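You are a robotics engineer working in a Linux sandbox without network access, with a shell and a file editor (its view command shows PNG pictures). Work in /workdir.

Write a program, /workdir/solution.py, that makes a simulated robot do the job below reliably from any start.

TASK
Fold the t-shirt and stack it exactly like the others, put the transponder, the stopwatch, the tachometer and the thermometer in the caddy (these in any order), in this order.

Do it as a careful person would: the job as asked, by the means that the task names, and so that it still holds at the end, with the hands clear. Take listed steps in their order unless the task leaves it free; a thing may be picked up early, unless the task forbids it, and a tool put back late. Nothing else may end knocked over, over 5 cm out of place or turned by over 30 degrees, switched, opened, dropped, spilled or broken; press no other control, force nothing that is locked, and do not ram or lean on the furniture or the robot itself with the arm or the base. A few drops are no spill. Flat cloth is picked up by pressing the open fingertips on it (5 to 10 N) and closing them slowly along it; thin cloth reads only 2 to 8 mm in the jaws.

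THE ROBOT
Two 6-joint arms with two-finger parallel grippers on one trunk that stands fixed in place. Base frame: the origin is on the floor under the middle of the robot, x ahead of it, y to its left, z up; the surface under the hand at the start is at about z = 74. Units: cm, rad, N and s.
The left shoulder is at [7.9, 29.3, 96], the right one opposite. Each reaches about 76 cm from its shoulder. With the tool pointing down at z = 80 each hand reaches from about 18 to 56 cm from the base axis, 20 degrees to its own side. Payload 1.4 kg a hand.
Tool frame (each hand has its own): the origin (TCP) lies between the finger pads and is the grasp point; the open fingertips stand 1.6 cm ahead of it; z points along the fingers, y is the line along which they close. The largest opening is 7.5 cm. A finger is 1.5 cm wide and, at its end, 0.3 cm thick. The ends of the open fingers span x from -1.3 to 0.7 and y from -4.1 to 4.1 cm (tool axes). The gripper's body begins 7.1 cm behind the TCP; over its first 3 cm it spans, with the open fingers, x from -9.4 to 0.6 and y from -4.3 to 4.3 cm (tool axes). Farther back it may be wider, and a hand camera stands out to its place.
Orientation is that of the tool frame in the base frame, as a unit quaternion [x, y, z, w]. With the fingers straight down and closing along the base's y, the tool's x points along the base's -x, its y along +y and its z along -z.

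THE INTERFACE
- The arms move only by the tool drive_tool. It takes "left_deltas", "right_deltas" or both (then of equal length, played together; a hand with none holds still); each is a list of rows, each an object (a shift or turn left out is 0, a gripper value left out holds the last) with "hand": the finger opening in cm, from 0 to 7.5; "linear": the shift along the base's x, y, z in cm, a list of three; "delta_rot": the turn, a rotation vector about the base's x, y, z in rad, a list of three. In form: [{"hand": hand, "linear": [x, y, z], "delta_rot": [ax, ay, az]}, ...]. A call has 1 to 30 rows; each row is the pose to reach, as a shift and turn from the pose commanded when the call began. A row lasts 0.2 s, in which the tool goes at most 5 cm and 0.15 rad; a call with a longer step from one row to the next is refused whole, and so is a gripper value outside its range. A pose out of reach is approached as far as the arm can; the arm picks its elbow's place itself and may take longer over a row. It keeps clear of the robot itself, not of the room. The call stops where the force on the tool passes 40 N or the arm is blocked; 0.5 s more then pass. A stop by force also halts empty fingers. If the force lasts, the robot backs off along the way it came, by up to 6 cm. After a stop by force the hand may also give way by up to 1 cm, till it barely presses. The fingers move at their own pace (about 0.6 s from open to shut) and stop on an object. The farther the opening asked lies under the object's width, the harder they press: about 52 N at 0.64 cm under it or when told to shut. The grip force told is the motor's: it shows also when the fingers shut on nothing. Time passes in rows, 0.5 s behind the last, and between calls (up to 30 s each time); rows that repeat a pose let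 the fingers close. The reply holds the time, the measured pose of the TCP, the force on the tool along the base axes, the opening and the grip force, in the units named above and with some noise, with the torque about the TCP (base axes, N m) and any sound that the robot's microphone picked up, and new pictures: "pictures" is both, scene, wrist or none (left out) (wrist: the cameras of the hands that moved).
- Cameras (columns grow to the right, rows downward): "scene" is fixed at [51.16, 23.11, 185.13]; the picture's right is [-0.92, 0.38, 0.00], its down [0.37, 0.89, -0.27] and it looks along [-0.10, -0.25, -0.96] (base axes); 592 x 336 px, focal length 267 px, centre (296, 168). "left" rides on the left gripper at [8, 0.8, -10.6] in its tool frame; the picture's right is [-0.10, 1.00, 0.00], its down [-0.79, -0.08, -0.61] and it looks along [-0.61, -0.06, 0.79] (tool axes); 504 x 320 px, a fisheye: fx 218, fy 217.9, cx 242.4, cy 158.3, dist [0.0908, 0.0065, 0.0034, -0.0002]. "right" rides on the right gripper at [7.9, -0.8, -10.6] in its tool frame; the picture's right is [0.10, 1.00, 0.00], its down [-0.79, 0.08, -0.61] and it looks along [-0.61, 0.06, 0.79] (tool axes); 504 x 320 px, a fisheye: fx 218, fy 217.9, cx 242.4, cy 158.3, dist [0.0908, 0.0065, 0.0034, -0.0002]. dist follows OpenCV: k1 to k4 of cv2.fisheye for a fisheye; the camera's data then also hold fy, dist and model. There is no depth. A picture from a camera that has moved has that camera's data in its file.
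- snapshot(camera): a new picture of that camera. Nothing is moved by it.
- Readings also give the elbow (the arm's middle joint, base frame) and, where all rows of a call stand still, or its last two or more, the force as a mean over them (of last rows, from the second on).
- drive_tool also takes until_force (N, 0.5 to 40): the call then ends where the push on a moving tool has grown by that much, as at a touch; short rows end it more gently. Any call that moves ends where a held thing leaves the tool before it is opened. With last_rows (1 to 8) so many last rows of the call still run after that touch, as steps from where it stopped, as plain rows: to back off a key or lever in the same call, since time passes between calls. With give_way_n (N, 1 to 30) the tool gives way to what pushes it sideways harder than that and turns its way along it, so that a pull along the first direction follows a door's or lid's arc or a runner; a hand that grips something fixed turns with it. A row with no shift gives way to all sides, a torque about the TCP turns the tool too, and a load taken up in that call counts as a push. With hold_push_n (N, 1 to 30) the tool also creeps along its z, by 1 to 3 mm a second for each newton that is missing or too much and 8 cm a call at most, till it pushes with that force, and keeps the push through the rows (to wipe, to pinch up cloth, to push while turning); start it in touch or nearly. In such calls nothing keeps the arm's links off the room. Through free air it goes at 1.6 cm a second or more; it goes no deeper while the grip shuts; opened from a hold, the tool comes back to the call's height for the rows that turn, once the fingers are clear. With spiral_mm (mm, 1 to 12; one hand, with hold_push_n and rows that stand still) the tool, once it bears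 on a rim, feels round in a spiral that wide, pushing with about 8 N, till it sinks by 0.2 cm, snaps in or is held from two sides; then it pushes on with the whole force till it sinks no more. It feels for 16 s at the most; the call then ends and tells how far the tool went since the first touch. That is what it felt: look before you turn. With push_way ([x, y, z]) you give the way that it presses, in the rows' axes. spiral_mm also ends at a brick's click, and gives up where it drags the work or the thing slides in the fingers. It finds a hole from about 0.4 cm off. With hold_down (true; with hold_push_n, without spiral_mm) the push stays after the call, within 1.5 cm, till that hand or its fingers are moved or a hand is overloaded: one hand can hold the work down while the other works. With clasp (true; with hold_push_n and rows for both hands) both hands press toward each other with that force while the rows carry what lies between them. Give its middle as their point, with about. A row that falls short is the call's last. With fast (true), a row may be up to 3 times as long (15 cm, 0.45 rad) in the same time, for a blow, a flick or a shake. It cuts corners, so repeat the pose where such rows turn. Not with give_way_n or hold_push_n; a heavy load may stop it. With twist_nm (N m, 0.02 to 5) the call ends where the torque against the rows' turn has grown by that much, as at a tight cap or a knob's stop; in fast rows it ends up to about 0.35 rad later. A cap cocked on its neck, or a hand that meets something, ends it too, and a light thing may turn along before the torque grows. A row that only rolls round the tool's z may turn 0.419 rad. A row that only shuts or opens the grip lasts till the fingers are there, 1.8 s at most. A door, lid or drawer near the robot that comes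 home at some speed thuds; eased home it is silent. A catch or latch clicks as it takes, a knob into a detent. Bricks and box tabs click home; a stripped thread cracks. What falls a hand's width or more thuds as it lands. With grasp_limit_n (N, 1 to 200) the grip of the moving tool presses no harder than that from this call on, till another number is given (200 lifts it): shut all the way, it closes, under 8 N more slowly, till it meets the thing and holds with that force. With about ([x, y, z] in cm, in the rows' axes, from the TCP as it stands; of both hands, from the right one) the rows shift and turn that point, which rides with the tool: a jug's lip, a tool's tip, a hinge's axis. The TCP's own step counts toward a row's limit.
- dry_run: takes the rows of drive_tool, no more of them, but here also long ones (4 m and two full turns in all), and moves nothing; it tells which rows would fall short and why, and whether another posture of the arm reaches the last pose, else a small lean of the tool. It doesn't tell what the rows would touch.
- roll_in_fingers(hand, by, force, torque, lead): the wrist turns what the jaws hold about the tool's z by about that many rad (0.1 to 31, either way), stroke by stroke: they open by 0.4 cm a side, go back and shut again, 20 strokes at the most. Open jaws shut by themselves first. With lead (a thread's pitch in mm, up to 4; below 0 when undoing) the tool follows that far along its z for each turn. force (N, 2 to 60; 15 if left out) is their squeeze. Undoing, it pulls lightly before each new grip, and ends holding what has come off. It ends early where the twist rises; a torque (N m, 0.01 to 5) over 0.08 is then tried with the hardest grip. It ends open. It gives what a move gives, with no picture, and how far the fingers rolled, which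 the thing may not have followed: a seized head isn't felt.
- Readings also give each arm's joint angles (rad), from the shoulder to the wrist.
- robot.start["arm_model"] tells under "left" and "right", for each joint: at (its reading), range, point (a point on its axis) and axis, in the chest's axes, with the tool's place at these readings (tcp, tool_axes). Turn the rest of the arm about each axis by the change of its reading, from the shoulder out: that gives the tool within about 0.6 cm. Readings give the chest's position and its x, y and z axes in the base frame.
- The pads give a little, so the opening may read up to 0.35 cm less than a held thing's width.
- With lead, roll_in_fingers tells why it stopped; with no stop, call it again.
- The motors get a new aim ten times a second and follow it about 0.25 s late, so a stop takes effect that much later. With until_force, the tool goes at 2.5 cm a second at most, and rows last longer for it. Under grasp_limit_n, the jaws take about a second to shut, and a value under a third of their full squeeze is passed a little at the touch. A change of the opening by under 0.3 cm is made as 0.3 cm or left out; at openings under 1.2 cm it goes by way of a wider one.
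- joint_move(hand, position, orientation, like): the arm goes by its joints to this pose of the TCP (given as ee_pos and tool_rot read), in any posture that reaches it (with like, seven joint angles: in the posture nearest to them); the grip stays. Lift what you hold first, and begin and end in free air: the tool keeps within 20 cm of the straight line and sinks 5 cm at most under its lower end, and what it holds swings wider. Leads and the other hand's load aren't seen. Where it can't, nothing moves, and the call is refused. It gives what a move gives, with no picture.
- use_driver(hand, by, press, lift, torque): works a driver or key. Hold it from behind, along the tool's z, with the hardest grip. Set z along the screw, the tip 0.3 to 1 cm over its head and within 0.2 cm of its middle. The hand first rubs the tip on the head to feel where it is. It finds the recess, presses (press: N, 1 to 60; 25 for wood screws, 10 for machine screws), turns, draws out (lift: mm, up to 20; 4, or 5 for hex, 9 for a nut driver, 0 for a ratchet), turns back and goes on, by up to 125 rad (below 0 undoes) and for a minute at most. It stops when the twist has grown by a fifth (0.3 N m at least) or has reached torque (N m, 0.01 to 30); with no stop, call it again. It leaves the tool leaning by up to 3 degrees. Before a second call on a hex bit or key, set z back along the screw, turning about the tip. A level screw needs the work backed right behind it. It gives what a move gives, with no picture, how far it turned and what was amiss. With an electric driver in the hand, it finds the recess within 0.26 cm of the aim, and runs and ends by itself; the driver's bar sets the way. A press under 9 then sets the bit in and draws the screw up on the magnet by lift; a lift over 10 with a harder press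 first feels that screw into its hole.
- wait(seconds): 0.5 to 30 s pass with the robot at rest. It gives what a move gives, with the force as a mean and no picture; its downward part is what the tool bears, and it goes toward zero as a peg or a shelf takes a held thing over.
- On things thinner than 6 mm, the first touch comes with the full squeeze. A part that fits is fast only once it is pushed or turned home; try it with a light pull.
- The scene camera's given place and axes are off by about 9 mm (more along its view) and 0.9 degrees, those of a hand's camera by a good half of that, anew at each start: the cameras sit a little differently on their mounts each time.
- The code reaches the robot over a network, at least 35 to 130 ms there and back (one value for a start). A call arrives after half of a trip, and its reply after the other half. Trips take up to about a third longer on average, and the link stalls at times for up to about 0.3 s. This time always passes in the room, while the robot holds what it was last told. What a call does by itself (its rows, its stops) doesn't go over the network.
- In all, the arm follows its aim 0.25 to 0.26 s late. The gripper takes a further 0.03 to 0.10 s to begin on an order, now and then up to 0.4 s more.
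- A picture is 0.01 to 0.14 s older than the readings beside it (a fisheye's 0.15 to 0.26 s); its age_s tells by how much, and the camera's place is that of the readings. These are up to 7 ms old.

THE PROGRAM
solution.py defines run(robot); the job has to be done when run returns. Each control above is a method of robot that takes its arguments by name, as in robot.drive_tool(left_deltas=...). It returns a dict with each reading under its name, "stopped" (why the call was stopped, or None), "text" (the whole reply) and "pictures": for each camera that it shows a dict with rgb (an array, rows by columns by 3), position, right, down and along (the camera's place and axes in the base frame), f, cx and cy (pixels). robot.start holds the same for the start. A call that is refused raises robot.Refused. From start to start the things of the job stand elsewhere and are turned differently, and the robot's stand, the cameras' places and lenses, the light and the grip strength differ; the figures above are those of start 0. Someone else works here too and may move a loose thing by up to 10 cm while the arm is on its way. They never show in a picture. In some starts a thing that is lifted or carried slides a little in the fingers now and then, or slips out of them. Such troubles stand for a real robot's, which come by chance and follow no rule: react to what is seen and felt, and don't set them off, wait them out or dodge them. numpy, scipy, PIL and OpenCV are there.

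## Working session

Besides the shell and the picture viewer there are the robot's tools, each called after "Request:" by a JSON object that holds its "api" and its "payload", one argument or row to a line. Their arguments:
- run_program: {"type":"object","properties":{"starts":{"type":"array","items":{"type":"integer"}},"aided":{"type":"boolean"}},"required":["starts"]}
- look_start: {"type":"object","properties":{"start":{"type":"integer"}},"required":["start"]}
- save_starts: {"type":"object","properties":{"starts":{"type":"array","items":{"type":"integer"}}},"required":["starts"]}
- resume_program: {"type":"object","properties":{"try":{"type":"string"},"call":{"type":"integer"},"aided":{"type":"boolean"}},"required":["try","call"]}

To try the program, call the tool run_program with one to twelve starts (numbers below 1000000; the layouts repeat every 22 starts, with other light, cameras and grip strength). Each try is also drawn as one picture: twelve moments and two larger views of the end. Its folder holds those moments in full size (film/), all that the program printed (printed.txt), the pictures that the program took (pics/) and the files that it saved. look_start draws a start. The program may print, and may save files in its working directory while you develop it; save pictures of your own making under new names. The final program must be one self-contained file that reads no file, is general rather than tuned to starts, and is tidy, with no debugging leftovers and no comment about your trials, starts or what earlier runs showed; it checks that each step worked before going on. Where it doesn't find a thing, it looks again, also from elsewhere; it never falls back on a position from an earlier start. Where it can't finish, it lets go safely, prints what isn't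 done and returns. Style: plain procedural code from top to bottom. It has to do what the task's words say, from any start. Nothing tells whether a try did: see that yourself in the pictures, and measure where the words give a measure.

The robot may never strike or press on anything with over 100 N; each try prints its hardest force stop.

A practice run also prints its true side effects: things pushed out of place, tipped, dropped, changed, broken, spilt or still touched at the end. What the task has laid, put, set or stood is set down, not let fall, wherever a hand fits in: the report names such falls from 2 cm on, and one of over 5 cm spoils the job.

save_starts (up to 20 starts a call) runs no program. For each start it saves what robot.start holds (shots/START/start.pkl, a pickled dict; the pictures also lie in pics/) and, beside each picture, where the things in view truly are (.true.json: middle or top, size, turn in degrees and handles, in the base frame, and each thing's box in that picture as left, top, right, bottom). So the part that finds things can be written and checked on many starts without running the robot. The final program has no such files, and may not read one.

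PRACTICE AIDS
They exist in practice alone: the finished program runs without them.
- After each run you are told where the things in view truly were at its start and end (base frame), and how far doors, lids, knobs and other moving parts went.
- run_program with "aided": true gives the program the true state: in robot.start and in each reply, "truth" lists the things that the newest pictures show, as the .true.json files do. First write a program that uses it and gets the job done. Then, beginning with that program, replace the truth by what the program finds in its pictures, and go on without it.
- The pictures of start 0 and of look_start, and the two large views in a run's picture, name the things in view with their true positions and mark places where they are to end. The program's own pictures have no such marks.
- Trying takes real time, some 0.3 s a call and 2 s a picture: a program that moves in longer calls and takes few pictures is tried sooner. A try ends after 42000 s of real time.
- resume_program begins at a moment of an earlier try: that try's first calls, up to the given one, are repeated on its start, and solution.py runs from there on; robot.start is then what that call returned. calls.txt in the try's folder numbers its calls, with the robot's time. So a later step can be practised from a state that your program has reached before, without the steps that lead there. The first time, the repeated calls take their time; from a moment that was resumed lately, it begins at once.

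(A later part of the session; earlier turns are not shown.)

```bash
cd /workdir && cat src/a_arm.py src/b_move.py
```

```text
"""Folds the t-shirt, stacks it on the pile, and puts the four instruments in the caddy.

The cameras are first calibrated against each other on the things in view. The shirt is then hung up and laid down anew
until it lies flat and face up, its sides are folded under, and the strip is laid on the pile in two halves. Last, the
left hand carries the instruments into the caddy. The dict rig holds all that is known about the robot and the table.
A frame is (x, y, angle) on the table; a pose is the TCP's position and the tool's axes. Lengths are in cm.
"""
import itertools
import re

import numpy as np
import cv2
from scipy import ndimage, optimize, spatial
from scipy.spatial.transform import Rotation

TABLE = 74.0
SIDES = ("left", "right")
SIGN = {"left": 1.0, "right": -1.0}
OTHER = {"left": "right", "right": "left"}
UP = np.array([0.0, 0.0, 1.0])

# ---------------------------------------------------------------- arm geometry

ARM_BASE = {"left": np.array([6.0, 30.0, 96.0]), "right": np.array([6.0, -30.0, 96.0])}
UPPER_ARM, FOREARM, FOREARM_BEND, WRIST_LINK = 26.4, 25.23, 0.2402, 7.4
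TOOL_OFFSET = np.array([4.39, 0.0, 16.64])
JOINT_LOW = np.array([-2.5, -1.53, 0.42, -1.535, -1.53, -2.059])
JOINT_HIGH = np.array([2.5, 2.05, 3.05, 1.535, 1.53, 2.059])
ROLL_LIMIT = 1.96


def unit(v):
    v = np.asarray(v, float)
    return v / max(np.linalg.norm(v), 1e-9)


def turn(vector):
    return cv2.Rodrigues(np.asarray(vector, float))[0]


def arm_chain(side, q):
    """Shoulder, elbow, wrist, wrist centre and TCP, and the tool's axes, for six joint angles."""
    out = np.array([np.cos(q[0]), np.sin(q[0]), 0.0])
    across = np.array([-out[1], out[0], 0.0])
    shoulder = ARM_BASE[side] + 2.0 * out
    elbow = shoulder + UPPER_ARM * (np.sin(q[1]) * out + np.cos(q[1]) * UP)
    bend = q[1] + q[2] - FOREARM_BEND
    wrist = elbow + FOREARM * (np.sin(bend) * out + np.cos(bend) * UP)
    pitch = q[1] + q[2] + q[3]
    link = np.sin(pitch) * out + np.cos(pitch) * UP
    centre = wrist + WRIST_LINK * link
    z = np.cos(q[4]) * link + np.sin(q[4]) * across
    x, y = np.cos(pitch) * out - np.sin(pitch) * UP, np.cos(q[4]) * across - np.sin(q[4]) * link
    axes = np.array([x, y, z]).T @ turn(q[5] * UP)
    return np.array([shoulder, elbow, wrist, centre, centre + axes @ TOOL_OFFSET]), axes


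def joints_for(side, position, axes):
    """Joint angles for a tool pose and their margin to the limits (below 0: out of reach)."""
    centre = position - axes @ TOOL_OFFSET - ARM_BASE[side]
    yaw = np.arctan2(centre[1], centre[0])
    out = np.array([np.cos(yaw), np.sin(yaw), 0.0])
    across = np.array([-out[1], out[0], 0.0])
    z = axes[:, 2]
    pitch = np.arctan2(z @ out, z[2]) % (2 * np.pi)
    r = centre @ out - 2.0 - WRIST_LINK * np.sin(pitch)
    h = centre[2] - WRIST_LINK * np.cos(pitch)
    cosine = (r * r + h * h - UPPER_ARM ** 2 - FOREARM ** 2) / (2 * UPPER_ARM * FOREARM)
    bend = np.arccos(np.clip(cosine, -1, 0.99))
    lean = np.arctan2(r, h) - np.arctan2(FOREARM * np.sin(bend), UPPER_ARM + FOREARM * np.cos(bend))
    x = np.cos(pitch) * out - np.sin(pitch) * UP
    roll = np.arctan2(-axes[:, 1] @ x, axes[:, 0] @ x)
    q = np.array([yaw, lean, bend + FOREARM_BEND - 7 * max(cosine - 0.99, 0), pitch - lean - bend - FOREARM_BEND,
                  np.arcsin(np.clip(z @ across, -1, 1)), roll])
    return q, min((q - JOINT_LOW).min(), (JOINT_HIGH - q).min())


def tool_axes(yaw=0.0, tilt=0.0, heading=None):
    """Fingers down, turned by yaw about the vertical, then leaned by tilt toward heading."""
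    heading = yaw if heading is None else heading
    lean = turn(tilt * np.array([np.sin(heading), -np.cos(heading), 0.0]))
    return lean @ turn(yaw * UP) @ np.diag([-1.0, 1.0, -1.0])


def bearing(side, point):
    return np.arctan2(point[1] - ARM_BASE[side][1], point[0] - ARM_BASE[side][0])


def wrapped(angle):
    return (angle + np.pi) % (2 * np.pi) - np.pi


def level(angle):
    return np.array([np.cos(angle), np.sin(angle), 0.0])


def angle_of(vector):
    return np.arctan2(vector[1], vector[0])


def leaned(side, position, axes, lean):
    """The tool's axes leaned away from the shoulder and rolled into the wrist's range, and their margin."""
    axes = turn(lean * level(bearing(side, position) - np.pi / 2)) @ axes
    q, margin = joints_for(side, position, axes)
    for _ in range(3):
        if abs(q[5]) > ROLL_LIMIT + 0.02:
            axes = axes @ turn((np.sign(q[5]) * ROLL_LIMIT - q[5]) * UP)
            q, margin = joints_for(side, position, axes)
    return axes, margin


def within_reach(side, position, axes, margin=0.04, most=2.2):
    """The pose, with the fingers leaned only as far as the arm's reach demands."""
    position = np.asarray(position, float)
    for lean in sorted(0.12 * np.arange(-6, most / 0.12), key=abs):
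        if leaned(side, position, axes, lean)[1] >= margin:
            for step in np.sign(lean) * np.array([0.06, 0.03, 0.015]) if lean else ():
                if leaned(side, position, axes, lean - step)[1] >= margin:
                    lean -= step
            return position, leaned(side, position, axes, lean)[0]
    return position, axes


def pose_at(side, position, yaw=None, tilt=0.0):
    heading = bearing(side, position)
    return within_reach(side, position, tool_axes(heading if yaw is None else yaw, tilt, heading))


# Balls that cover an arm: link (upper arm, forearm, wrist, hand), place across and along the link, and radius.
BALLS = np.array([(0, 0, 26.6 * t, 5.5) for t in np.linspace(0, 1, 7)]
                 + [(1, 3.3 - 2 * t, 6.8 + 18.6 * t, 4.2) for t in np.linspace(0, 1, 5)]
                 + [(2, 0, 6.3, 4.2), (2, 6.3, 6.6, 3.5), (3, -0.6, -0.2, 1.6), (3, -2, -5.5, 3.9), (3, -5, -8, 4.6),
                    (3, -4, -13, 3.2), (3, 2.7, -12.9, 1.1), (3, 7.9, -12, 1.9)])
LINKS, RADII = BALLS[:, 0].astype(int), BALLS[:, 3]


def arm_balls(side, pose):
    """Centres of the balls that cover the arm and its hand in this pose."""
    q = joints_for(side, *pose)[0]
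    chain = arm_chain(side, q)[0]
    along = np.diff(chain[:4], axis=0) / [[UPPER_ARM], [FOREARM], [WRIST_LINK]]
    across = along @ turn(np.pi / 2 * level(q[0] + np.pi / 2))
    return (np.vstack([chain[:3], pose[0]])[LINKS] + BALLS[:, 1:2] * np.vstack([across, pose[1][:, 0]])[LINKS]
            + BALLS[:, 2:3] * np.vstack([along, pose[1][:, 2]])[LINKS])


def arm_gaps(balls):
    """The distances between the balls of one arm and those of the other, less the doubt about forearms and wrists."""
    radii = RADII + np.array([0, 0.9, 0.4, 0])[LINKS]
    return (spatial.distance.cdist(balls["left"], balls["right"]) - radii[:, None] - radii).ravel()


def box_gaps(boxes, points):
    """Distances of points from upright boxes (x, y, angle, half length, half width, top); below 0 inside."""
    boxes, points = np.array(list(boxes)), np.asarray(points)[:, :, None]
    local = (points[:, 0] - boxes[:, 0] + 1j * (points[:, 1] - boxes[:, 1])) * np.exp(-1j * boxes[:, 2])
    beyond = np.array([np.abs(local.real) - boxes[:, 3], np.abs(local.imag) - boxes[:, 4], points[:, 2] - boxes[:, 5]])
    return (np.linalg.norm(np.maximum(beyond, 0), axis=0) + np.minimum(beyond.max(0), 0)).min(1)


def room_gaps(boxes, balls):
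    """The gaps between an arm's balls and the boxes, its hand and the table, and its camera and its shoulder."""
    return np.hstack([(box_gaps(boxes, balls) - RADII)[6:], (balls[:, 2] - RADII - TABLE)[-4:],
                      np.linalg.norm(balls[-1] - balls[0]) - 7.5])



# ---------------------------------------------------------------- moving

FINGERTIP = np.array([0.2, 0.0, 1.6])
FULL_REACH, ARM_CLEARANCE, ROOM_CLEARANCE = 77.0, 3.6, 1.5
JOINT_STIFFNESS = np.repeat([8000.0, 1000.0], 3)
EASY_ELBOW = 0.85
TOUCH_LEVEL = TABLE + 0.3


def measured(rig, side):
    reply = rig["reply"]
    return np.array(reply[side + "_ee_pos"], float), Rotation.from_quat(reply[side + "_tool_rot"]).as_matrix()


def tool_at(side, q):
    chain, axes = arm_chain(side, q)
    return chain[-1], axes


def true_tool(side, q, fix):
    """The tool's pose at these readings, with the calibrated errors of the joints and the arm's place allowed for."""
    position, axes = tool_at(side, q + fix[:6])
    return position + fix[12:], axes


def true_tip(rig, side):
    return fingertip(true_tool(side, joints_for(side, *measured(rig, side))[0], rig["fixes"][side]))


def aimed(rig, side, pose, force=0.0):
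    """What to command so that the soft arm truly takes this pose and bears down there with that force."""
    tip = fingertip(pose) - rig["fixes"][side][12:]
    q = joints_for(side, *tip_pose(tip, within_reach(side, *tip_pose(tip, pose[1]))[1]))[0]
    heights = np.array([fingertip(tool_at(side, q + step))[2] for step in 0.01 * np.eye(7, 6)])
    give = force * (heights[:6] - heights[6]) / 0.01 / JOINT_STIFFNESS
    return tool_at(side, np.clip(q - rig["fixes"][side][:6] - give, JOINT_LOW + 0.02, JOINT_HIGH - 0.02))


def opening(rig, side):
    return rig["reply"][side + "_finger_gap"]


def turn_between(a, b):
    return Rotation.from_matrix(b @ a.T).as_rotvec()


def angle_between(a, b):
    return np.linalg.norm(turn_between(a, b))


def leg(start, goals, step):
    """Poses that take the hands together along straight lines, at most step cm at a time."""
    ends = {s: (joints_for(s, *start[s])[0], joints_for(s, *goals[s])[0]) for s in goals}
    track = [goals]
    for _ in range(4):
        worst = max(max(np.linalg.norm(b[s][0] - a[s][0]) / step, angle_between(a[s][1], b[s][1]) / 0.145)
                    for a, b in zip([start] + track, track) for s in goals)
        if worst <= 1 or len(track) > 40:
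            break
        count = min(int(np.ceil(len(track) * worst)), 2 * len(track) + 30)
        track = [{s: within_reach(s, (1 - t) * start[s][0] + t * goals[s][0], tool_at(s, a + t * (b - a))[1], 0.02, 0.7)
                  for s, (a, b) in ends.items()} for t in np.arange(1, count) / count] + [goals]
    return track


def rows_to(rig, start, poses, caution, split=True):
    """The rows of one short step, with the hands leaned aside where they would meet the robot or a joint would end."""
    balls = {s: arm_balls(s, pose) for s, pose in {**rig["aim"], **poses}.items()}
    if arm_gaps(balls).min() < ARM_CLEARANCE + caution - 1 or any(
            joints_for(s, *poses[s])[1] < 0.01 + 0.03 * caution
            or angle_between(start[s][1], poses[s][1]) > 0.5
            or room_gaps([rig["boxes"]["plate"]], balls[s]).min() < 0.5 + caution
            or room_gaps([rig["boxes"]["bound"]], balls[s]).min() < -0.5 for s in poses):
        wishes = {s: (fingertip(poses[s]), poses[s][1]) for s in poses}
        poses = arranged(rig, wishes, start, even=3, caution=caution, leeway=0.3)[0]
    moves = {s: (poses[s][0] - start[s][0], turn_between(start[s][1], poses[s][1])) for s in poses}
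    pace = np.clip(min((box_gaps([rig["boxes"]["bound"]], balls[s]) - RADII).min() for s in poses) / 5, 0.3, 1)
    count = int(max(max(np.linalg.norm(shift) / 4.95, np.linalg.norm(spin) / 0.148)
                    for shift, spin in moves.values()) / pace) + 1
    rows = [start]
    for t in np.arange(1, count + 1) / count:
        row = {s: (start[s][0] + t * shift, turn(t * spin) @ start[s][1]) for s, (shift, spin) in moves.items()}
        rows += rows_to(rig, rows[-1], row, caution, False) if split and count > 1 else [row]
    return rows[1:]


def safe_rows(rig, steps, caution):
    """The rows, as poses and finger openings, that lead from the commanded poses through these steps."""
    rows, last = [(rig["aim"], {})], None
    for poses, hands in steps:
        start = rows[-1][0]
        rows += [(row, hands) for row in ([start] if poses is last else rows_to(rig, start, poses, caution))]
        last = poses
    return rows[1:]


def as_deltas(rig, rows):
    return {s + "_deltas": [dict({"hand": float(hands[s])} if s in hands else {},
                                 linear=(poses[s][0] - rig["aim"][s][0]).tolist(),
                                 delta_rot=turn_between(rig["aim"][s][1], poses[s][1]).tolist())
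                            for poses, hands in rows] for s in rows[0][0]}


def stage(poses=None, hands=None, step=4.8, hold=0):
    """One part of a motion: poses to go to, finger openings, cm a row, and rows of rest behind it."""
    return poses or {}, hands or {}, step, hold


def drive(rig, *stages, **options):
    """Plays the stages one after the other, going on where the arm merely lags. False if it met or lost something."""
    now = {s: rig["aim"][s] for s in SIDES if any(s in part[0] or s in part[1] for part in stages)}
    steps, caution = [], 0
    for poses, hands, step, hold in stages:
        for goals in leg(now, poses, step) if poses else []:
            now = {**now, **goals}
            steps.append((now, hands))
        steps += [(now, hands)] * (hold + (not poses))
    rows, hitches = safe_rows(rig, steps, caution), 0
    while rows:
        deltas = as_deltas(rig, rows[:30])
        try:
            if caution < 3 and "fall short" in rig["robot"].dry_run(**deltas)["text"]:
                caution += 1.5
                rows = safe_rows(rig, rows, caution)
                continue
            rig["reply"] = reply = rig["robot"].drive_tool(**deltas, **options)
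        except rig["robot"].Refused:
            return False
        if not reply["stopped"] and "out of reach" not in reply["text"]:
            rig["aim"].update(rows[:30][-1][0])
            rows = rows[30:]
            continue
        rig["aim"].update({s: measured(rig, s) for s in now})
        rig["aim unsure"], hitches = True, hitches + 1
        last = re.search(r"row (\d+)", reply["text"])
        if not last or hitches > 3 or re.search("on something|force on the tool|left the tool", reply["text"]):
            return False
        rows = safe_rows(rig, rows[int(last[1]) - bool(reply["stopped"]):], caution + 0.7 * hitches)
    return True


def shifted(rig, sides, shift):
    """The commanded poses of these hands, shifted."""
    return {s: within_reach(s, rig["aim"][s][0] + shift, rig["aim"][s][1]) for s in sides}



def tip_pose(point, axes):
    """The pose that puts the fingertips on this point."""
    return np.asarray(point, float) - axes @ FINGERTIP, axes


def fingertip(pose):
    return pose[0] + pose[1] @ FINGERTIP


def failed_before(rig, pose):
    """How much the grips that have failed at this place count against it, and twice as much against this very pose."""
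    return sum(0.7 + 0.7 * (angle_between(axes, pose[1]) < 0.3)
               for position, axes in rig["failed grips"] if np.linalg.norm(position - pose[0]) < 2.5)


def yaw_of(axes):
    return angle_of(axes[:, 1]) - np.pi / 2


def arranged(rig, wishes, seeds=None, even=0.0, square=1.0, caution=0.0, leeway=np.inf):
    """Poses with the fingertips on the wished points, turned as near to the wished axes as reach and room allow.

    even keeps both fingertips at one height, square keeps the way they close, and leeway limits the turn away from the
    seeds. Also gives what the compromise costs."""
    planning = leeway > 1
    if planning:
        seeds = {s: within_reach(s, *tip_pose(wishes[s][0], (seeds or wishes)[s][1])) for s in wishes}
    balls, margin = {s: arm_balls(s, rig["aim"][s]) for s in SIDES}, 0.12 + 0.02 * caution

    def poses_at(x):
        return {s: tip_pose(wishes[s][0], turn(spin) @ seeds[s][1]) for s, spin in zip(wishes, x.reshape(-1, 3))}

    def strain(x):
        parts = [0.15 * x]
        for s, pose in poses_at(x).items():
            balls[s], off = arm_balls(s, pose), pose[1] - wishes[s][1]
            q = joints_for(s, pose[0] - planning * rig["fixes"][s][12:], pose[1])[0]
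            parts += [square * off[:, 1], off[:, 2], 15 * (q - np.clip(q, JOINT_LOW + margin, JOINT_HIGH - margin)),
                      [even * off[2, 1], 2 * planning * max(EASY_ELBOW - q[2], 0)],
                      1.5 * np.maximum(ROOM_CLEARANCE + caution - room_gaps(rig["boxes"].values(), balls[s]), 0)]
        return np.concatenate(parts + [1.5 * np.maximum(ARM_CLEARANCE + caution - arm_gaps(balls), 0)])

    best = optimize.least_squares(strain, np.full(3 * len(wishes), 0.05), bounds=(-leeway, leeway), ftol=0.003,
                                  max_nfev=25)
    return poses_at(best.x), best.cost


def way_through(rig, path, steps):
    """Stages that take the fingertips through wished points and axes, at so many cm a row."""
    poses, stages = rig["aim"], []
    for wishes, step in zip(path, np.broadcast_to(steps, len(path))):
        beyond = {s: max(np.linalg.norm(wishes[s][0] - ARM_BASE[s]) - FULL_REACH, 0) for s in wishes}
        poses = arranged(rig, {s: (point - beyond[s] * unit(point - ARM_BASE[s]), axes)
                               for s, (point, axes) in wishes.items()}, poses)[0]
        stages.append(stage({s: aimed(rig, s, pose) for s, pose in poses.items()}, step=step))
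    return stages


def glide(rig, path, steps=4.0):
    return drive(rig, *way_through(rig, path, steps))


def free_way(rig, goals, hands=None, hold=0):
    """Stages that take empty hands to these poses: together if they keep clear so, else one after the other."""
    def clearance(order):
        now, gaps = dict(rig["aim"]), [ARM_CLEARANCE - 0.7]
        for part in order:
            for row in leg(now, part, 4.8):
                now = {**now, **row}
                gaps.append(arm_gaps({s: arm_balls(s, now[s]) for s in SIDES}).min())
        return min(gaps)

    order = [goals]
    if len(goals) > 1 and clearance(order) < ARM_CLEARANCE - 0.7:
        order = max([order] + [[{s: goals[s]}, {OTHER[s]: goals[OTHER[s]]}] for s in SIDES], key=clearance)
    return [stage(part, hands) for part in order[:-1]] + [stage(order[-1], hands, hold=hold)]



def part_hands(rig):
    """Moves the hands straight up and apart, one after the other."""
    balls = {s: arm_balls(s, measured(rig, s)) for s in SIDES}
    left, right = divmod(arm_gaps(balls).argmin(), len(BALLS))
    for s in SIDES:
        way = SIGN[s] * unit(balls["left"][left] - balls["right"][right]) + UP
        rows = [{"linear": (k * way).tolist()} for k in (1, 2, 3, 4)]
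        rig["reply"] = rig["robot"].drive_tool(**{s + "_deltas": rows})
        rig["aim"][s], rig["aim unsure"] = measured(rig, s), True


def withdraw(rig, goals, hands=None):
    """Takes the empty hands up and to poses in free air; after a stop, their readings there tell what is commanded."""
    for _ in range(3):
        low = [s for s in goals if measured(rig, s)[0][2] < TABLE + 9]
        if low:
            drive(rig, stage(shifted(rig, low, 9 * UP), step=2.5))
        if drive(rig, *free_way(rig, goals, hands)):
            if rig.pop("aim unsure", False):
                rig["aim"] = {s: measured(rig, s) for s in SIDES}
            return
        part_hands(rig)
```

```bash
cd /workdir && cat src/c_cam.py src/d_cal.py src/e_shape.py
```

```text
# ---------------------------------------------------------------- cameras


def camera_axes(picture):
    return np.column_stack([picture["right"], picture["down"], picture["along"]])


def fisheye_radius(picture, angle):
    k, s = picture["dist"], angle * angle
    return angle * (1 + s * (k[0] + s * (k[1] + s * (k[2] + s * k[3]))))


def project(picture, points):
    """Pixels (column, row) of points of the base frame."""
    p = (np.asarray(points, float) - picture["position"]) @ camera_axes(picture)
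    if "dist" in picture:
        r = np.maximum(np.hypot(p[..., 0], p[..., 1]), 1e-9)
        scale = fisheye_radius(picture, np.arctan2(r, p[..., 2])) / r
    else:
        scale = 1 / np.maximum(p[..., 2], 1e-6)
    focal = np.array([picture["f"], picture.get("fy", picture["f"])])
    return p[..., :2] * scale[..., None] * focal + [picture["cx"], picture["cy"]]


def rays(picture, pixels):
    """Unit directions in the base frame of pixels (column, row)."""
    focal = np.array([picture["f"], picture.get("fy", picture["f"])])
    p = (np.asarray(pixels, float) - [picture["cx"], picture["cy"]]) / focal
    r = np.maximum(np.linalg.norm(p, axis=-1, keepdims=True), 1e-9)
    if "dist" in picture:
        angles = np.linspace(0, 1.7, 400)
        angle = np.interp(r, fisheye_radius(picture, angles), angles)
    else:
        angle = np.arctan(r)
    return np.concatenate([p / r * np.sin(angle), np.cos(angle)], -1) @ camera_axes(picture).T


def on_level(picture, pixels, z):
    """Where the rays of these pixels meet the level z."""
    d = rays(picture, pixels)
    return picture["position"] + d * ((z - picture["position"][2]) / np.minimum(d[..., 2:], -1e-3))


def sample(image, pixels):
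    pixels = np.asarray(pixels, np.float32)
    return cv2.remap(image, pixels[..., 0], pixels[..., 1], cv2.INTER_LINEAR)


def moved_camera(picture, fix):
    """The picture with its camera shifted by fix[:3] and turned by fix[3:]."""
    axes = turn(fix[3:]) @ camera_axes(picture)
    return dict(picture, position=picture["position"] + fix[:3],
                right=axes[:, 0], down=axes[:, 1], along=axes[:, 2])


# ---------------------------------------------------------------- colours

# name: hue, hue tolerance (OpenCV units), least saturation
COLOURS = {"transponder": (177, 6, 110), "stopwatch": (25, 6, 110), "tachometer": (111, 9, 120),
           "thermometer": (74, 20, 60), "cloth": (10.5, 6.5, 125), "basket": (103, 10, 60)}
INSTRUMENTS = ("transponder", "stopwatch", "tachometer", "thermometer")


def balanced(picture):
    """The picture's colours scaled so that its large grey surfaces are a neutral 160."""
    rgb = picture["rgb"].astype(np.float32)
    some = rgb[::4, ::4].reshape(-1, 3)
    grey = some[some.min(1) > 0.6 * some.max(1)]
    grey = grey[grey.sum(1) >= np.median(grey.sum(1))]
    return rgb * np.float32(160 / np.maximum(np.median(grey, 0), 1))


def colour_mask(rgb, name):
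    hue, tolerance, saturation = COLOURS[name]
    hsv = cv2.cvtColor(rgb, cv2.COLOR_RGB2HSV)
    return ((np.abs((hsv[..., 0] / 2 - hue + 90) % 180 - 90) <= tolerance)
            & (hsv[..., 1] * 255 > saturation) & (hsv[..., 1] * hsv[..., 2] > 20))


def disc(radius):
    size = 2 * int(round(radius)) + 1
    return cv2.getStructuringElement(cv2.MORPH_ELLIPSE, (size, size))


def morph(mask, operation, radius):
    return cv2.morphologyEx(mask.astype(np.uint8), operation, disc(radius)) > 0


def patches(mask, least=1):
    """The connected parts of a mask, largest first."""
    count, labels, stats, _ = cv2.connectedComponentsWithStats(mask.astype(np.uint8))
    order = sorted(range(1, count), key=lambda i: -stats[i, cv2.CC_STAT_AREA])
    return [labels == i for i in order[:12] if stats[i, cv2.CC_STAT_AREA] >= least]


def pixels_of(mask):
    return np.argwhere(mask)[:, ::-1].astype(np.float32)


def hull_centre(points):
    moments = cv2.moments(cv2.convexHull(np.asarray(points, np.float32)))
    if moments["m00"] < 1e-6:
        return np.mean(points, 0)
    return np.array([moments["m10"], moments["m01"]]) / moments["m00"]

# ---------------------------------------------------------------- finding things and calibrating the cameras

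MARK_HEIGHT = {"transponder": 0.9, "stopwatch": 0.9, "tachometer": 1.0, "thermometer": 0.9, "print": 4.0}
MARK_AREA = {"transponder": (5, 30), "stopwatch": (9, 45), "tachometer": (9, 50), "thermometer": (7, 45),
             "print": (35, 110)}
SHUT_TIP = np.array([0.6, 0.0, 1.6])


def on_table(point):
    return 14 < point[0] < 86 and -58 < point[1] < 70


def find_mark(picture, name, near=None, reach=14.0):
    """The outline, in the base frame, of an instrument or of the pile's print if it shows whole, else None."""
    rgb = balanced(picture)
    if name == "print":
        cloth = colour_mask(rgb, "cloth")
        mask = ndimage.binary_fill_holes(cloth) & ~cloth & (rgb.min(2) > 70)
    else:
        mask = morph(colour_mask(rgb, name), cv2.MORPH_CLOSE, max(150 / (picture["position"][2] - TABLE), 2))
    hidden = np.zeros(mask.shape, bool)
    if "dist" in picture:
        dark = patches(morph(cv2.blur(rgb, (3, 3)).max(2) < 62, cv2.MORPH_OPEN, 2), 500)
        hidden = morph(sum((patch for patch in dark if patch[-40:].any()), hidden), cv2.MORPH_DILATE, 4)
        hidden[:118] = False
    hidden[:2] = hidden[-2:] = hidden[:, :2] = hidden[:, -2:] = True
    background = np.any([np.ptp(rgb, axis=2) < 10 + 0.2 * rgb.max(2)]
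                        + [colour_mask(rgb, other) for other in INSTRUMENTS if other != name], axis=0)
    for patch in patches(mask, 15):
        outline = on_level(picture, pixels_of(patch), TABLE + MARK_HEIGHT[name])[:, :2].astype(np.float32)
        centre, area = hull_centre(outline), cv2.contourArea(cv2.convexHull(outline))
        around = morph(patch, cv2.MORPH_DILATE, 5) & ~morph(patch, cv2.MORPH_DILATE, 3)
        alone = name == "print" or background[around].mean() > 0.7
        if (MARK_AREA[name][0] < area < MARK_AREA[name][1] and on_table(centre) and alone and not hidden[patch].any()
                and (near is None or np.linalg.norm(centre - near[:2]) < reach)):
            return cv2.convexHull(outline)[:, 0]
    return None


def mark_place(name, outline):
    return np.append(hull_centre(outline), TABLE + MARK_HEIGHT[name])


def shut_tip_pixel(picture):
    """Where the shut fingers end in their own camera's picture."""
    window = cv2.GaussianBlur(balanced(picture).max(2), (0, 0), 1)[105:185, 215:270]
    fingers = patches(window < 0.5 * np.median(window[-8:, 15:40]) + 55)
    pixels = pixels_of(fingers[0]) if fingers else np.array([[27.0, 27.0]])
    return pixels[pixels[:, 1] < pixels[:, 1].min() + 2].mean(0) + [215, 105]


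def corrected(picture, fix):
    """The picture with its camera where the calibration puts it."""
    if "side" not in picture:
        return moved_camera(picture, fix)
    (read, read_axes), (position, axes) = picture["tool"], true_tool(picture["side"], picture["joints"], fix)
    camera = axes @ turn(fix[9:12]) @ read_axes.T @ camera_axes(picture)
    return dict(picture, position=position + axes @ ((picture["position"] - read) @ read_axes + fix[6:9]),
                right=camera[:, 0], down=camera[:, 1], along=camera[:, 2])


def calibrate(pictures, marks):
    """Errors of the scene camera's place and of each arm's joints and camera that make all pictures agree."""
    names, sightings = list(marks), []
    for picture in pictures:
        seen = {name: find_mark(picture, name, marks[name]) for name in names}
        seen = {names.index(name): mark_place(name, outline) for name, outline in seen.items() if outline is not None}
        if seen:
            sightings.append((picture, list(seen), project(picture, list(seen.values()))))
    own = {s: [picture for picture in pictures if picture.get("side") == s] for s in SIDES}
    tips = {s: np.median([shut_tip_pixel(picture) for picture in own[s]], 0) for s in SIDES}
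    places = np.array([marks[name] for name in names])

    def split(x):
        return {"scene": x[:6], "left": x[6:21], "right": x[21:36]}

    def misfit(x, tolerance):
        fixes, points = split(x), places + np.pad(x[36:].reshape(-1, 2), ((0, 0), (0, 1)))
        parts = [x[:3] / 0.7, x[3:6] / 0.01]
        for picture, which, pixels in sightings:
            error = project(corrected(picture, fixes[picture.get("side", "scene")]), points[which]) - pixels
            parts.append(tolerance * np.arcsinh(error.ravel() / (1.5 if "side" in picture else 0.5) / tolerance))
        for s in SIDES:
            position, axes = true_tool(s, own[s][0]["joints"], fixes[s])
            parts += [(project(corrected(own[s][0], fixes[s]), position + axes @ SHUT_TIP) - tips[s]) / 1.5,
                      fixes[s] / np.repeat([0.03, 0.05, 0.3, 0.006, 2], 3)]
            parts += [(true_tool(s, picture["joints"], fixes[s])[0] - picture["tool"][0]) / 0.4 for picture in own[s]]
        return np.concatenate(parts)

    x = np.zeros(36 + 2 * len(names))
    for tolerance in (5, 1):
        x = optimize.least_squares(misfit, x, args=(tolerance,), x_scale="jac", max_nfev=20).x
    return split(x)


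def settle(rig, side):
    """Waits till the soft arm has stopped swinging."""
    for _ in range(6):
        position, axes = measured(rig, side)
        rig["reply"] = rig["robot"].wait(seconds=0.5)
        now = measured(rig, side)
        if np.linalg.norm(now[0] - position) < 0.1 and angle_between(axes, now[1]) < 0.006:
            return


def raw_picture(rig, camera):
    if camera == "scene":
        return rig["robot"].snapshot(camera=camera)["pictures"][camera]
    settle(rig, camera)
    picture, tool = rig["robot"].snapshot(camera=camera)["pictures"][camera], measured(rig, camera)
    return dict(picture, side=camera, tool=tool, joints=joints_for(camera, *tool)[0])


def take_picture(rig, camera):
    return corrected(raw_picture(rig, camera), rig["fixes"][camera])


# ---------------------------------------------------------------- the shirt's shape

CELL = 0.25
COMPLEX = np.array([1, 1j])
NECK_SEEN = 0.16
PLAN = np.stack(np.meshgrid(np.arange(12, 88, CELL), np.arange(-62, 62, CELL)), -1)
# The flat shirt: across from its middle line, and up from its hem.
HEM_CORNER, ARMPIT, CUFF_BOTTOM, CUFF_TOP = np.array([[15.9, 0], [17.5, 28], [21.3, 27.7], [26.4, 36]])
SHOULDER, NECK_SIDE, NECK, PRINT_MIDDLE = np.array([[15.5, 42.7], [5.6, 47], [0, 45.7], [0, 29]])
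HALF_SHIRT = np.array([HEM_CORNER, ARMPIT, CUFF_BOTTOM, CUFF_TOP, SHOULDER, NECK_SIDE, [2.4, 45.9]])
SHIRT = np.vstack([[0, 0], HALF_SHIRT, NECK, HALF_SHIRT[::-1] * [-1, 1]])
HALF_DOUBLED = np.array([HEM_CORNER, ARMPIT, [22, 29.5], [23, 38], [18, 38], [14, 35]])
DOUBLED = [np.minimum(SHIRT, [np.inf, 33]), np.vstack([HALF_DOUBLED, HALF_DOUBLED[::-1] * [-1, 1]])]


def plan_view(picture, z):
    """The picture's colours on the cells of the plan, taken to lie at the height z."""
    return sample(balanced(picture), project(picture, np.dstack([PLAN, np.full(PLAN.shape[:2], z)])))


def cells(points):
    return np.clip(np.round((np.asarray(points)[..., :2] - PLAN[0, 0]) / CELL).astype(np.int32),
                   0, np.array(PLAN.shape[1::-1], np.int32) - 1)


def value_at(image, points):
    index = cells(points)
    return image[index[..., 1], index[..., 0]]


def covered(polygon):
    return cv2.fillPoly(np.zeros(PLAN.shape[:2], np.uint8), [cells(polygon)], 1) > 0


def area_of(mask):
    return mask.sum() * CELL ** 2


def rim(polygon, spacing=0.5):
    """Evenly spaced points round a counterclockwise polygon, and their outward normals."""
    closed = np.vstack([polygon, polygon[:1]])
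    run = np.append(0, np.cumsum(np.linalg.norm(np.diff(closed, axis=0), axis=1)))
    points = np.column_stack([np.interp(np.arange(0, run[-1], spacing), run, closed[:, i]) for i in (0, 1)])
    along = ndimage.gaussian_filter1d(points, 0.6 / spacing, axis=0, order=1, mode="wrap")
    return points, along[:, ::-1] * [1, -1] / np.maximum(np.linalg.norm(along, axis=1, keepdims=True), 1e-9)


SHIRT_RIM = rim(SHIRT)


def outline_of(mask):
    """The outer edge of a mask of the plan, counterclockwise."""
    contour = max(cv2.findContours(mask.astype(np.uint8), cv2.RETR_EXTERNAL, cv2.CHAIN_APPROX_NONE)[0], key=len)
    return ndimage.gaussian_filter1d(PLAN[0, 0] + CELL * contour[::-1, 0], 1.0, axis=0, mode="wrap")


def placed(frame, points):
    """Points given in a frame (x, y, angle), in the base frame."""
    return np.asarray(points, float) @ turn(frame[2] * UP)[:2, :2].T + frame[:2]


def seen_from(frame, points):
    return (np.asarray(points, float)[..., :2] - frame[:2]) @ turn(frame[2] * UP)[:2, :2]


def refined(model, edge, frame, widths):
    """The frame moved till the model's rim lies on the edge, and how well each point of the rim agrees."""
    frame, tree = np.array(frame, float), spatial.cKDTree(np.hstack([edge[0], 2 * edge[1]]))
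    for width in widths:
        points, normals = placed(frame, model[0]), placed(frame * [0, 0, 1], model[1])
        distance, nearest = tree.query(np.hstack([points, 2 * normals]))
        weight, arm = np.exp(-0.5 * (distance / width) ** 2), points - frame[:2]
        slope = np.column_stack([normals, arm[:, 0] * normals[:, 1] - arm[:, 1] * normals[:, 0]])
        frame += np.linalg.solve((slope.T * weight) @ slope + np.diag([0.1, 0.1, 10]),
                                 (slope.T * weight) @ ((edge[0][nearest] - points) * normals).sum(1))
    return frame, weight


def fit_stretch(mask, centre, radius, frame=None):
    """Finds the shirt's rim round centre on the cloth's edge, about where the frame has it.

    Gives the frame of the shirt as that stretch shows it, and how badly it fits."""
    (points, normals), part = rim(outline_of(mask)), np.linalg.norm(SHIRT_RIM[0] - centre, axis=1) < radius
    index = (np.arange(len(points))[:, None] + np.flatnonzero(part)) % len(points)
    turns = (normals @ COMPLEX)[index] / (SHIRT_RIM[1][part] @ COMPLEX)
    angles, middles, middle = np.angle(turns.mean(1)), points[index].mean(1), SHIRT_RIM[0][part].mean(0)
    misfits = wrapped(np.angle(turns) - angles[:, None]).std(1)
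    if frame is not None:
        misfits += (0.015 * np.maximum(np.linalg.norm(middles - placed(frame, middle), axis=1) - 4, 0)
                    + 0.3 * np.maximum(np.abs(wrapped(angles - frame[2])) - 0.3, 0))
    best = misfits.argmin()
    return np.append(middles[best] - placed([0, 0, angles[best]], middle), angles[best]), misfits[best]


def likely_frames(model, edge, angles):
    """The frames, at these angles, that put most of the model's rim on parts of the edge that run the same way."""
    guesses = []
    for angle in angles:
        points, normals = (placed([0, 0, angle], part[::3]) for part in model)
        i, j = np.nonzero(normals @ edge[1].T > 0.94)
        origins = np.clip(np.round((edge[0][j] - points[i]) / 1.5).astype(int) + 90, 0, 199)
        votes = cv2.blur(np.bincount(origins @ [200, 1], minlength=40000).reshape(200, 200).astype(np.float32), (3, 3))
        for _ in range(2):
            x, y = np.unravel_index(votes.argmax(), votes.shape)
            guesses.append((votes[x, y], 1.5 * (x - 90), 1.5 * (y - 90), angle))
            votes[max(x - 4, 0):x + 5, max(y - 4, 0):y + 5] = 0
    return [guess[1:] for guess in sorted(guesses)[-30:]]


def match_shirt(mask, angle):
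    """The frame in which the shirt, flat or with its shoulders doubled over, best explains the cloth's edge.

    Also gives how well it does. angle tells how the shirt was laid, or is None."""
    edge, (neck, misfit), fits = rim(outline_of(mask)), fit_stretch(mask, NECK, 12), []
    angle = neck[2] if misfit < NECK_SEEN else angle
    angles = np.arange(0, 2 * np.pi, 0.1) if angle is None else angle + np.arange(-0.4, 0.45, 0.1)
    for shape in [SHIRT] if misfit < NECK_SEEN else [SHIRT] + DOUBLED:
        model = rim(shape)
        for guess in likely_frames(model, edge, angles):
            frame, weight = refined(model, edge, guess, (3, 2, 1.5, 1.2, 1.2))
            inside = covered(placed(frame, shape))
            fits.append((frame, weight @ (1 + 0.6 * (model[0][:, 1] > ARMPIT[1] - 4)) / len(edge[0])
                         - area_of(mask & ~inside) / 600 - area_of(inside & ~mask) / 4000))
    return max(fits, key=lambda fit: fit[1])
```

```bash
cd /workdir && cat src/f_room.py src/g_pinch.py
```

```text
# ---------------------------------------------------------------- surveying the table

PILE_HALF, PILE_TOP, PILE_SKEW = np.array([11.4, 10.3]), TABLE + 4.1, 0.035
CADDY_HALF, CADDY_TOP = np.array([8.0, 8.0]), TABLE + 3.5
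BASKET_TOP = TABLE + 8.5
ROBOT_PLATE = (4.0, 0.0, 0.0, 13.5, 43.0, 89.0)
CORNERS = np.array([[1, -1], [1, 1], [-1, 1], [-1, -1]])


class GivenUp(Exception):
    """A part of the job cannot be done."""


def at_height(point, z):
    return np.array([point[0], point[1], z], float)


def footprint(picture, name, top):
    """The cells on which something of this colour and height stands."""
    views = [plan_view(picture, z) for z in (TABLE + 0.6, top - 0.4)]
    if name == "dark":
        masks = [(rgb.max(2) < 72) & (rgb.max(2) > 0) & (np.ptp(rgb, axis=2) < 30) for rgb in views]
    else:
        masks = [colour_mask(rgb, name) for rgb in views]
    return np.logical_and(*(ndimage.binary_fill_holes(morph(mask, cv2.MORPH_CLOSE, 2)) for mask in masks))


def fit_rectangle(mask, half, centre):
    """The frame of a rectangle near centre whose sides lie on the mask's edge, and the share of them that do."""
    model, edge = rim(CORNERS * half), rim(outline_of(mask))
    frame, weight = max((refined(model, edge, [*centre[:2], angle], (4, 3, 2, 1.5, 1, 1)) for angle in (0, 0.5, -0.5)),
                        key=lambda fit: fit[1].sum() - abs(fit[0][2]))
    return frame, weight.mean()


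def find_pile(picture, near):
    for patch in patches(morph(footprint(picture, "cloth", PILE_TOP), cv2.MORPH_OPEN, 6), 250 / CELL ** 2):
        if value_at(patch, near):
            frame, share = fit_rectangle(patch, PILE_HALF, near)
            if share > 0.45:
                return (*frame[:2], frame[2] + PILE_SKEW, *PILE_HALF, PILE_TOP)
    return None


def find_caddy(picture):
    dark = footprint(picture, "dark", CADDY_TOP) & (PLAN[..., 0] > 18)
    fits = [fit_rectangle(morph(patch, cv2.MORPH_DILATE, 8) & dark, CADDY_HALF, PLAN[patch].mean(0))
            for patch in patches(morph(dark, cv2.MORPH_OPEN, 18), 120 / CELL ** 2)]
    frame, share = max(fits, key=lambda fit: fit[1], default=(None, 0))
    return (*frame, *CADDY_HALF, CADDY_TOP) if share > 0.55 else None


def box_round(points, top):
    centre, size, degrees = cv2.minAreaRect(np.asarray(points, np.float32))
    return (*centre, np.radians(degrees), size[0] / 2, size[1] / 2, top)


def overview(rig):
    """Draws both hands in before the chest, where they hide neither the pile nor the caddy."""
    withdraw(rig, {s: pose_at(s, [21, 14 * SIGN[s], 103], -0.5 * SIGN[s]) for s in SIDES}, {s: 0 for s in SIDES})


def find_marks(pictures, fixes):
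    """Outlines of the instruments and the pile's print, each from the first picture that shows it whole."""
    marks = {}
    for picture, name in itertools.product(pictures, MARK_HEIGHT):
        if name not in marks:
            outline = find_mark(corrected(picture, fixes[picture.get("side", "scene")]), name)
            if outline is not None:
                marks[name] = outline
    return marks


def survey(rig):
    """Calibrates the cameras against each other and finds the pile, the caddy and all that is in the way."""
    overview(rig)
    pictures = [raw_picture(rig, "scene"), rig["robot"].start["pictures"]["scene"]]
    places = {name: mark_place(name, outline) for name, outline in find_marks(pictures, rig["fixes"]).items()}
    instruments = [place for name, place in places.items() if name != "print"]
    targets = {"left": np.mean(instruments, 0) if instruments else ARM_BASE["left"] + [45, 0, 0],
               "right": places.get("print", ARM_BASE["right"] + [20, 0, 0])}
    views = {"left": ((-16, -4, 26, 0), (-1, -4, 13, 0), (-6, -8, 14, 0.6), (-18, -2, 24, 0.25)),
             "right": ((1, 0, 29, 0), (1, 3, 16, 0), (4, 5, 20, -1.2), (13, 22, 25, 1.1))}
    for i in range(4):
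        drive(rig, *free_way(rig, {s: pose_at(s, at_height(targets[s], TABLE) + views[s][i][:3], views[s][i][3])
                                   for s in SIDES}))
        pictures += [raw_picture(rig, s) for s in SIDES]
    places = {name: mark_place(name, outline) for name, outline in find_marks(pictures, rig["fixes"]).items()}
    if "print" not in places:
        raise GivenUp("the pile of folded shirts was not found")
    rig["fixes"] = calibrate(pictures, places)
    for name, outline in find_marks(pictures, rig["fixes"]).items():
        if name != "print":
            rig["boxes"][name] = box_round(outline, TABLE + 2)
    for picture in (corrected(p, rig["fixes"][p.get("side", "scene")]) for p in pictures):
        if "pile" not in rig["boxes"] and (box := find_pile(picture, places["print"] + [5.3, 0, 0])):
            rig["boxes"]["pile"] = box
        if "caddy" not in rig["boxes"] and (box := find_caddy(picture)):
            rig["boxes"]["caddy"] = box
        if "basket" not in rig["boxes"]:
            for patch in patches(morph(footprint(picture, "basket", BASKET_TOP), cv2.MORPH_OPEN, 6), 2500)[:1]:
                rig["boxes"]["basket"] = box_round(PLAN[morph(patch, cv2.MORPH_DILATE, 7)], BASKET_TOP + 2)
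    if not {"pile", "caddy"} <= set(rig["boxes"]):
        raise GivenUp("the pile or the caddy was not found")
    outermost = max(placed(np.array(box), CORNERS * box[3:5])[:, 1].max()
                    for name, box in rig["boxes"].items() if name not in ("plate", "bound"))
    rig["boxes"]["bound"] = (50, max(outermost, rig["boxes"]["caddy"][1] + 17) + 20, 0, 60, 20, 200)
    rig["middle"] = (rig["boxes"]["pile"][1] + PILE_HALF[1] + rig["boxes"]["caddy"][1] - CADDY_HALF[1]) / 2


def parked(rig, side):
    beside = rig["boxes"]["caddy"][1] + 4 if side == "left" else rig["boxes"]["pile"][1] - 2
    return pose_at(side, [22, beside, 101], 0)


def shirt_mask(rig, picture, height=0.5):
    """The cells that the loose shirt covers, and those of them that show its white print."""
    rgb, pile = plan_view(picture, TABLE + height), np.array(rig["boxes"]["pile"])
    cloth = colour_mask(rgb, "cloth") & (PLAN[..., 1] > pile[1])
    for z in (TABLE, PILE_TOP):
        corners = [at_height(corner, z) for corner in placed(pile, CORNERS * (PILE_HALF + 1))]
        cloth &= ~covered(on_level(picture, project(picture, corners), TABLE + height))
    found = patches(morph(cloth, cv2.MORPH_OPEN, 2), 60 / CELL ** 2)
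    if not found:
        return None, None
    light, closed = rgb.min(2), morph(found[0], cv2.MORPH_CLOSE, 20)
    bare = (~morph(closed, cv2.MORPH_DILATE, 6) & (light > 110)).astype(np.float32)
    brighter = light * cv2.blur(bare, (45, 45)) > 1.07 * cv2.blur(light * bare, (45, 45))
    shirt = found[0] | morph(closed & brighter, cv2.MORPH_OPEN, 1)
    sealed = morph(shirt, cv2.MORPH_CLOSE, 4)
    holes = ndimage.binary_fill_holes(sealed) & ~morph(found[0], cv2.MORPH_CLOSE, 4)
    near_print = morph(morph(holes, cv2.MORPH_OPEN, 2), cv2.MORPH_DILATE, 12)
    mask = ndimage.binary_fill_holes(found[0] | (sealed | holes) & near_print)
    return mask, mask & ~cloth & (light > 100)


def look_at_shirt(rig, height=0.5):
    """Parks the hands and looks at the loose shirt from above, or else with the hands' cameras."""
    withdraw(rig, {s: parked(rig, s) for s in SIDES})
    for camera in ("scene",) + SIDES:
        mask, white = shirt_mask(rig, take_picture(rig, camera), height)
        if mask is not None:
            return mask, white
    raise GivenUp("the shirt was not found")


# ---------------------------------------------------------------- pinching cloth

CLOTH_IN_JAWS = 0.08
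NEAREST_X = 20.5
# Kinds of pinch: how far inside the edge one finger presses, the opening, how much lower the other is, and the force.
SHEET = {"bite": 2.8, "gap": 5.2, "dip": 0.3, "force": 6, "pace": 1.2}
HEAP = {"bite": 3.2, "gap": 5.8, "dip": 0.4, "force": 6, "pace": 1.2}
LAYERS = {"bite": 2.6, "gap": 5.4, "dip": 0.0, "force": 7, "pace": 0.75}


def things_on_table(rig):
    return [box for name, box in rig["boxes"].items() if name != "plate"]


def table_gaps(rig, points):
    """How far points of the table are from the things that stand on it."""
    return box_gaps(things_on_table(rig), np.insert(np.asarray(points)[:, :2], 2, TABLE - 9, axis=1))


def edge_spot(rig, mask, target, kind, inward=None):
    """The point a bite inside the cloth's free edge where that is nearest to target, and the way inward there."""
    outline = outline_of(mask)
    crowding = np.maximum(2.2 - table_gaps(rig, outline), 0) + np.maximum(NEAREST_X - 1.5 - outline[:, 0], 0)
    point = outline[(np.linalg.norm(outline - target[:2], axis=1) + 9 * crowding).argmin()]
    way = unit(PLAN[mask & (np.linalg.norm(PLAN - point, axis=2) < 5)].mean(0) - point)
    return clear_spot(rig, point + kind["bite"] * way, angle_of(way) if inward is None else inward, kind)


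def clear_spot(rig, point, inward, kind):
    """The spot with its way inward turned till the outer finger comes down clear of other things."""
    point, angles = at_height(point, TOUCH_LEVEL), inward + 0.2 * np.arange(-7, 8)
    outer = np.array([point - kind["gap"] * level(angle) for angle in angles])
    crowding = np.maximum(2.2 - table_gaps(rig, outer), 0) + np.maximum(NEAREST_X - 3 - outer[:, 0], 0)
    return point, angles[(np.abs(angles - inward) + 2 * crowding).argmin()]


def held(point, yaw, travel=0.0, lead=0.0):
    """A wish for fingertips at the point, with the hand leaning ahead of them along the direction of travel."""
    return np.asarray(point, float), tool_axes(yaw, lead, travel + np.pi)


def plan_pinch(rig, spots, kind, turns=None, square=1.0):
    """Axes for pinching each hand's spot that leave its wrist room for the turn to come, and their cost."""
    def wishes(side):
        (point, inward), spin = spots[side], turns[side] if turns else 0
        for roll in wrapped(inward + np.array([0.5, -0.5]) * np.pi - bearing(side, point)):
            wish = held(point - 1.5 * (kind["dip"] > 0) * level(inward), roll + bearing(side, point), inward,
                        -kind["dip"] / kind["gap"])
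            yield wish, (max(abs(roll) - 1.7, 0) ** 2 + 0.5 * max(abs(roll + spin) - 1.7, 0) ** 2 + 0.03 * roll ** 2
                         + failed_before(rig, (point, wish[1])))

    best = (None, np.inf)
    choices = sorted(itertools.product(*map(wishes, spots)), key=lambda choice: sum(c[1] for c in choice))
    for lean, choice in itertools.product((0, 0.8), choices):
        strain, wished = sum(c[1] for c in choice), {s: c[0] for s, c in zip(spots, choice)}
        if strain + 0.15 + lean < best[1]:
            seeds = {s: (point, leaned(s, point, axes, lean)[0]) for s, (point, axes) in wished.items()}
            poses, cost = arranged(rig, wished, seeds, even=7, square=square)
            best = min(best, ({s: poses[s][1] for s in spots}, strain + cost), key=lambda plan: plan[1])
    return best


def holding(rig):
    return [s for s in SIDES if s in rig["shut on cloth"] and opening(rig, s) > CLOTH_IN_JAWS]


def let_go(rig, ways, gap=3.5):
    """Opens the fingers, strokes the edge that they held along each hand's way, and takes them up."""
    rig["shut on cloth"] -= set(ways)
    ends = {}
    for s, way in ways.items():
        tip = true_tip(rig, s)
        end = np.maximum(tip + way + 2 * UP, [min(tip[0], NEAREST_X), -np.inf, 0])
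        ends[s] = end + max(3.5 - box_gaps(things_on_table(rig), [end])[0], 0) * UP
    path = [{s: (ends[s], rig["aim"][s][1]) for s in ways},
            {s: (np.maximum(ends[s] + 8 * UP, [NEAREST_X + 1, -np.inf, 0]), rig["aim"][s][1]) for s in ways}]
    drive(rig, stage(hands=dict.fromkeys(ways, gap)), *way_through(rig, path, (2.2, 4.5)))


def pinch(rig, spots, plan, kind):
    """Presses one fingertip on each spot and draws the other toward it from outside. True if all hands hold cloth."""
    def at(height, width, force=0.0):
        poses = {}
        for s in sides:
            (point, inward), closing = spots[s], plan[s][:, 1] * np.sign(plan[s][:, 1] @ level(spots[s][1]))
            point = (point + (deeper * level(inward) - closing * [1, 1, 0] * width / 2) * (kind["dip"] > 0)
                     + (height + abs(closing[2]) * width / 2) * UP)
            poses[s] = aimed(rig, s, tip_pose(point, plan[s]), force)
        return poses, {s: width for s in sides}

    sides, gap, deeper = list(spots), kind["gap"], 0
    approach = free_way(rig, *at(11, gap))
    for deeper in (0, 1.3):
        force = kind["force"] + 1.5 * deeper
        closing = [stage(*at(0, width, force)) for width in np.linspace(gap, 0, int(gap / kind["pace"]) + 1)[1:]]
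        shut = stage(hands=dict.fromkeys(sides, 0))
        if not (drive(rig, *approach, stage(*at(3, gap), step=2.1), stage(*at(0, gap), step=1.1),
                      stage(*at(0, gap, force), step=2))
                and all(true_tip(rig, s)[2] < spots[s][0][2] + 2.3 + kind["dip"] / 2 for s in sides)
                and (drive(rig, *closing, shut) or drive(rig, closing[-1], shut))):
            break
        rig["shut on cloth"] |= set(sides)
        sides, approach = [s for s in spots if s not in holding(rig)], []
        if not sides:
            return True
    rig["failed grips"] += [(spots[s][0], plan[s]) for s in sides]
    let_go(rig, {s: -3 * level(spots[s][1]) for s in spots})
    return False


def put_down(rig):
    """After a slip or a stop: lowers into the free space whatever the hands still hold up, and lets go."""
    sides = [s for s in holding(rig) if true_tip(rig, s)[2] > TABLE + 12]
    if len(sides) == 1:
        let_go(rig, {OTHER[sides[0]]: 0})
        drive(rig, stage({OTHER[sides[0]]: parked(rig, OTHER[sides[0]])}))
    if sides:
        across = {s: rig["middle"] + 10 * SIGN[s] * (len(sides) - 1) for s in sides}
        glide(rig, [{s: held([x, across[s], z], bearing(s, [x, across[s]])) for s in sides}
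                    for x, z in ((52, max(true_tip(rig, sides[0])[2], TABLE + 30)), (32, TABLE + 5))], 4.8)
    let_go(rig, dict.fromkeys(sides or SIDES, 0))
```

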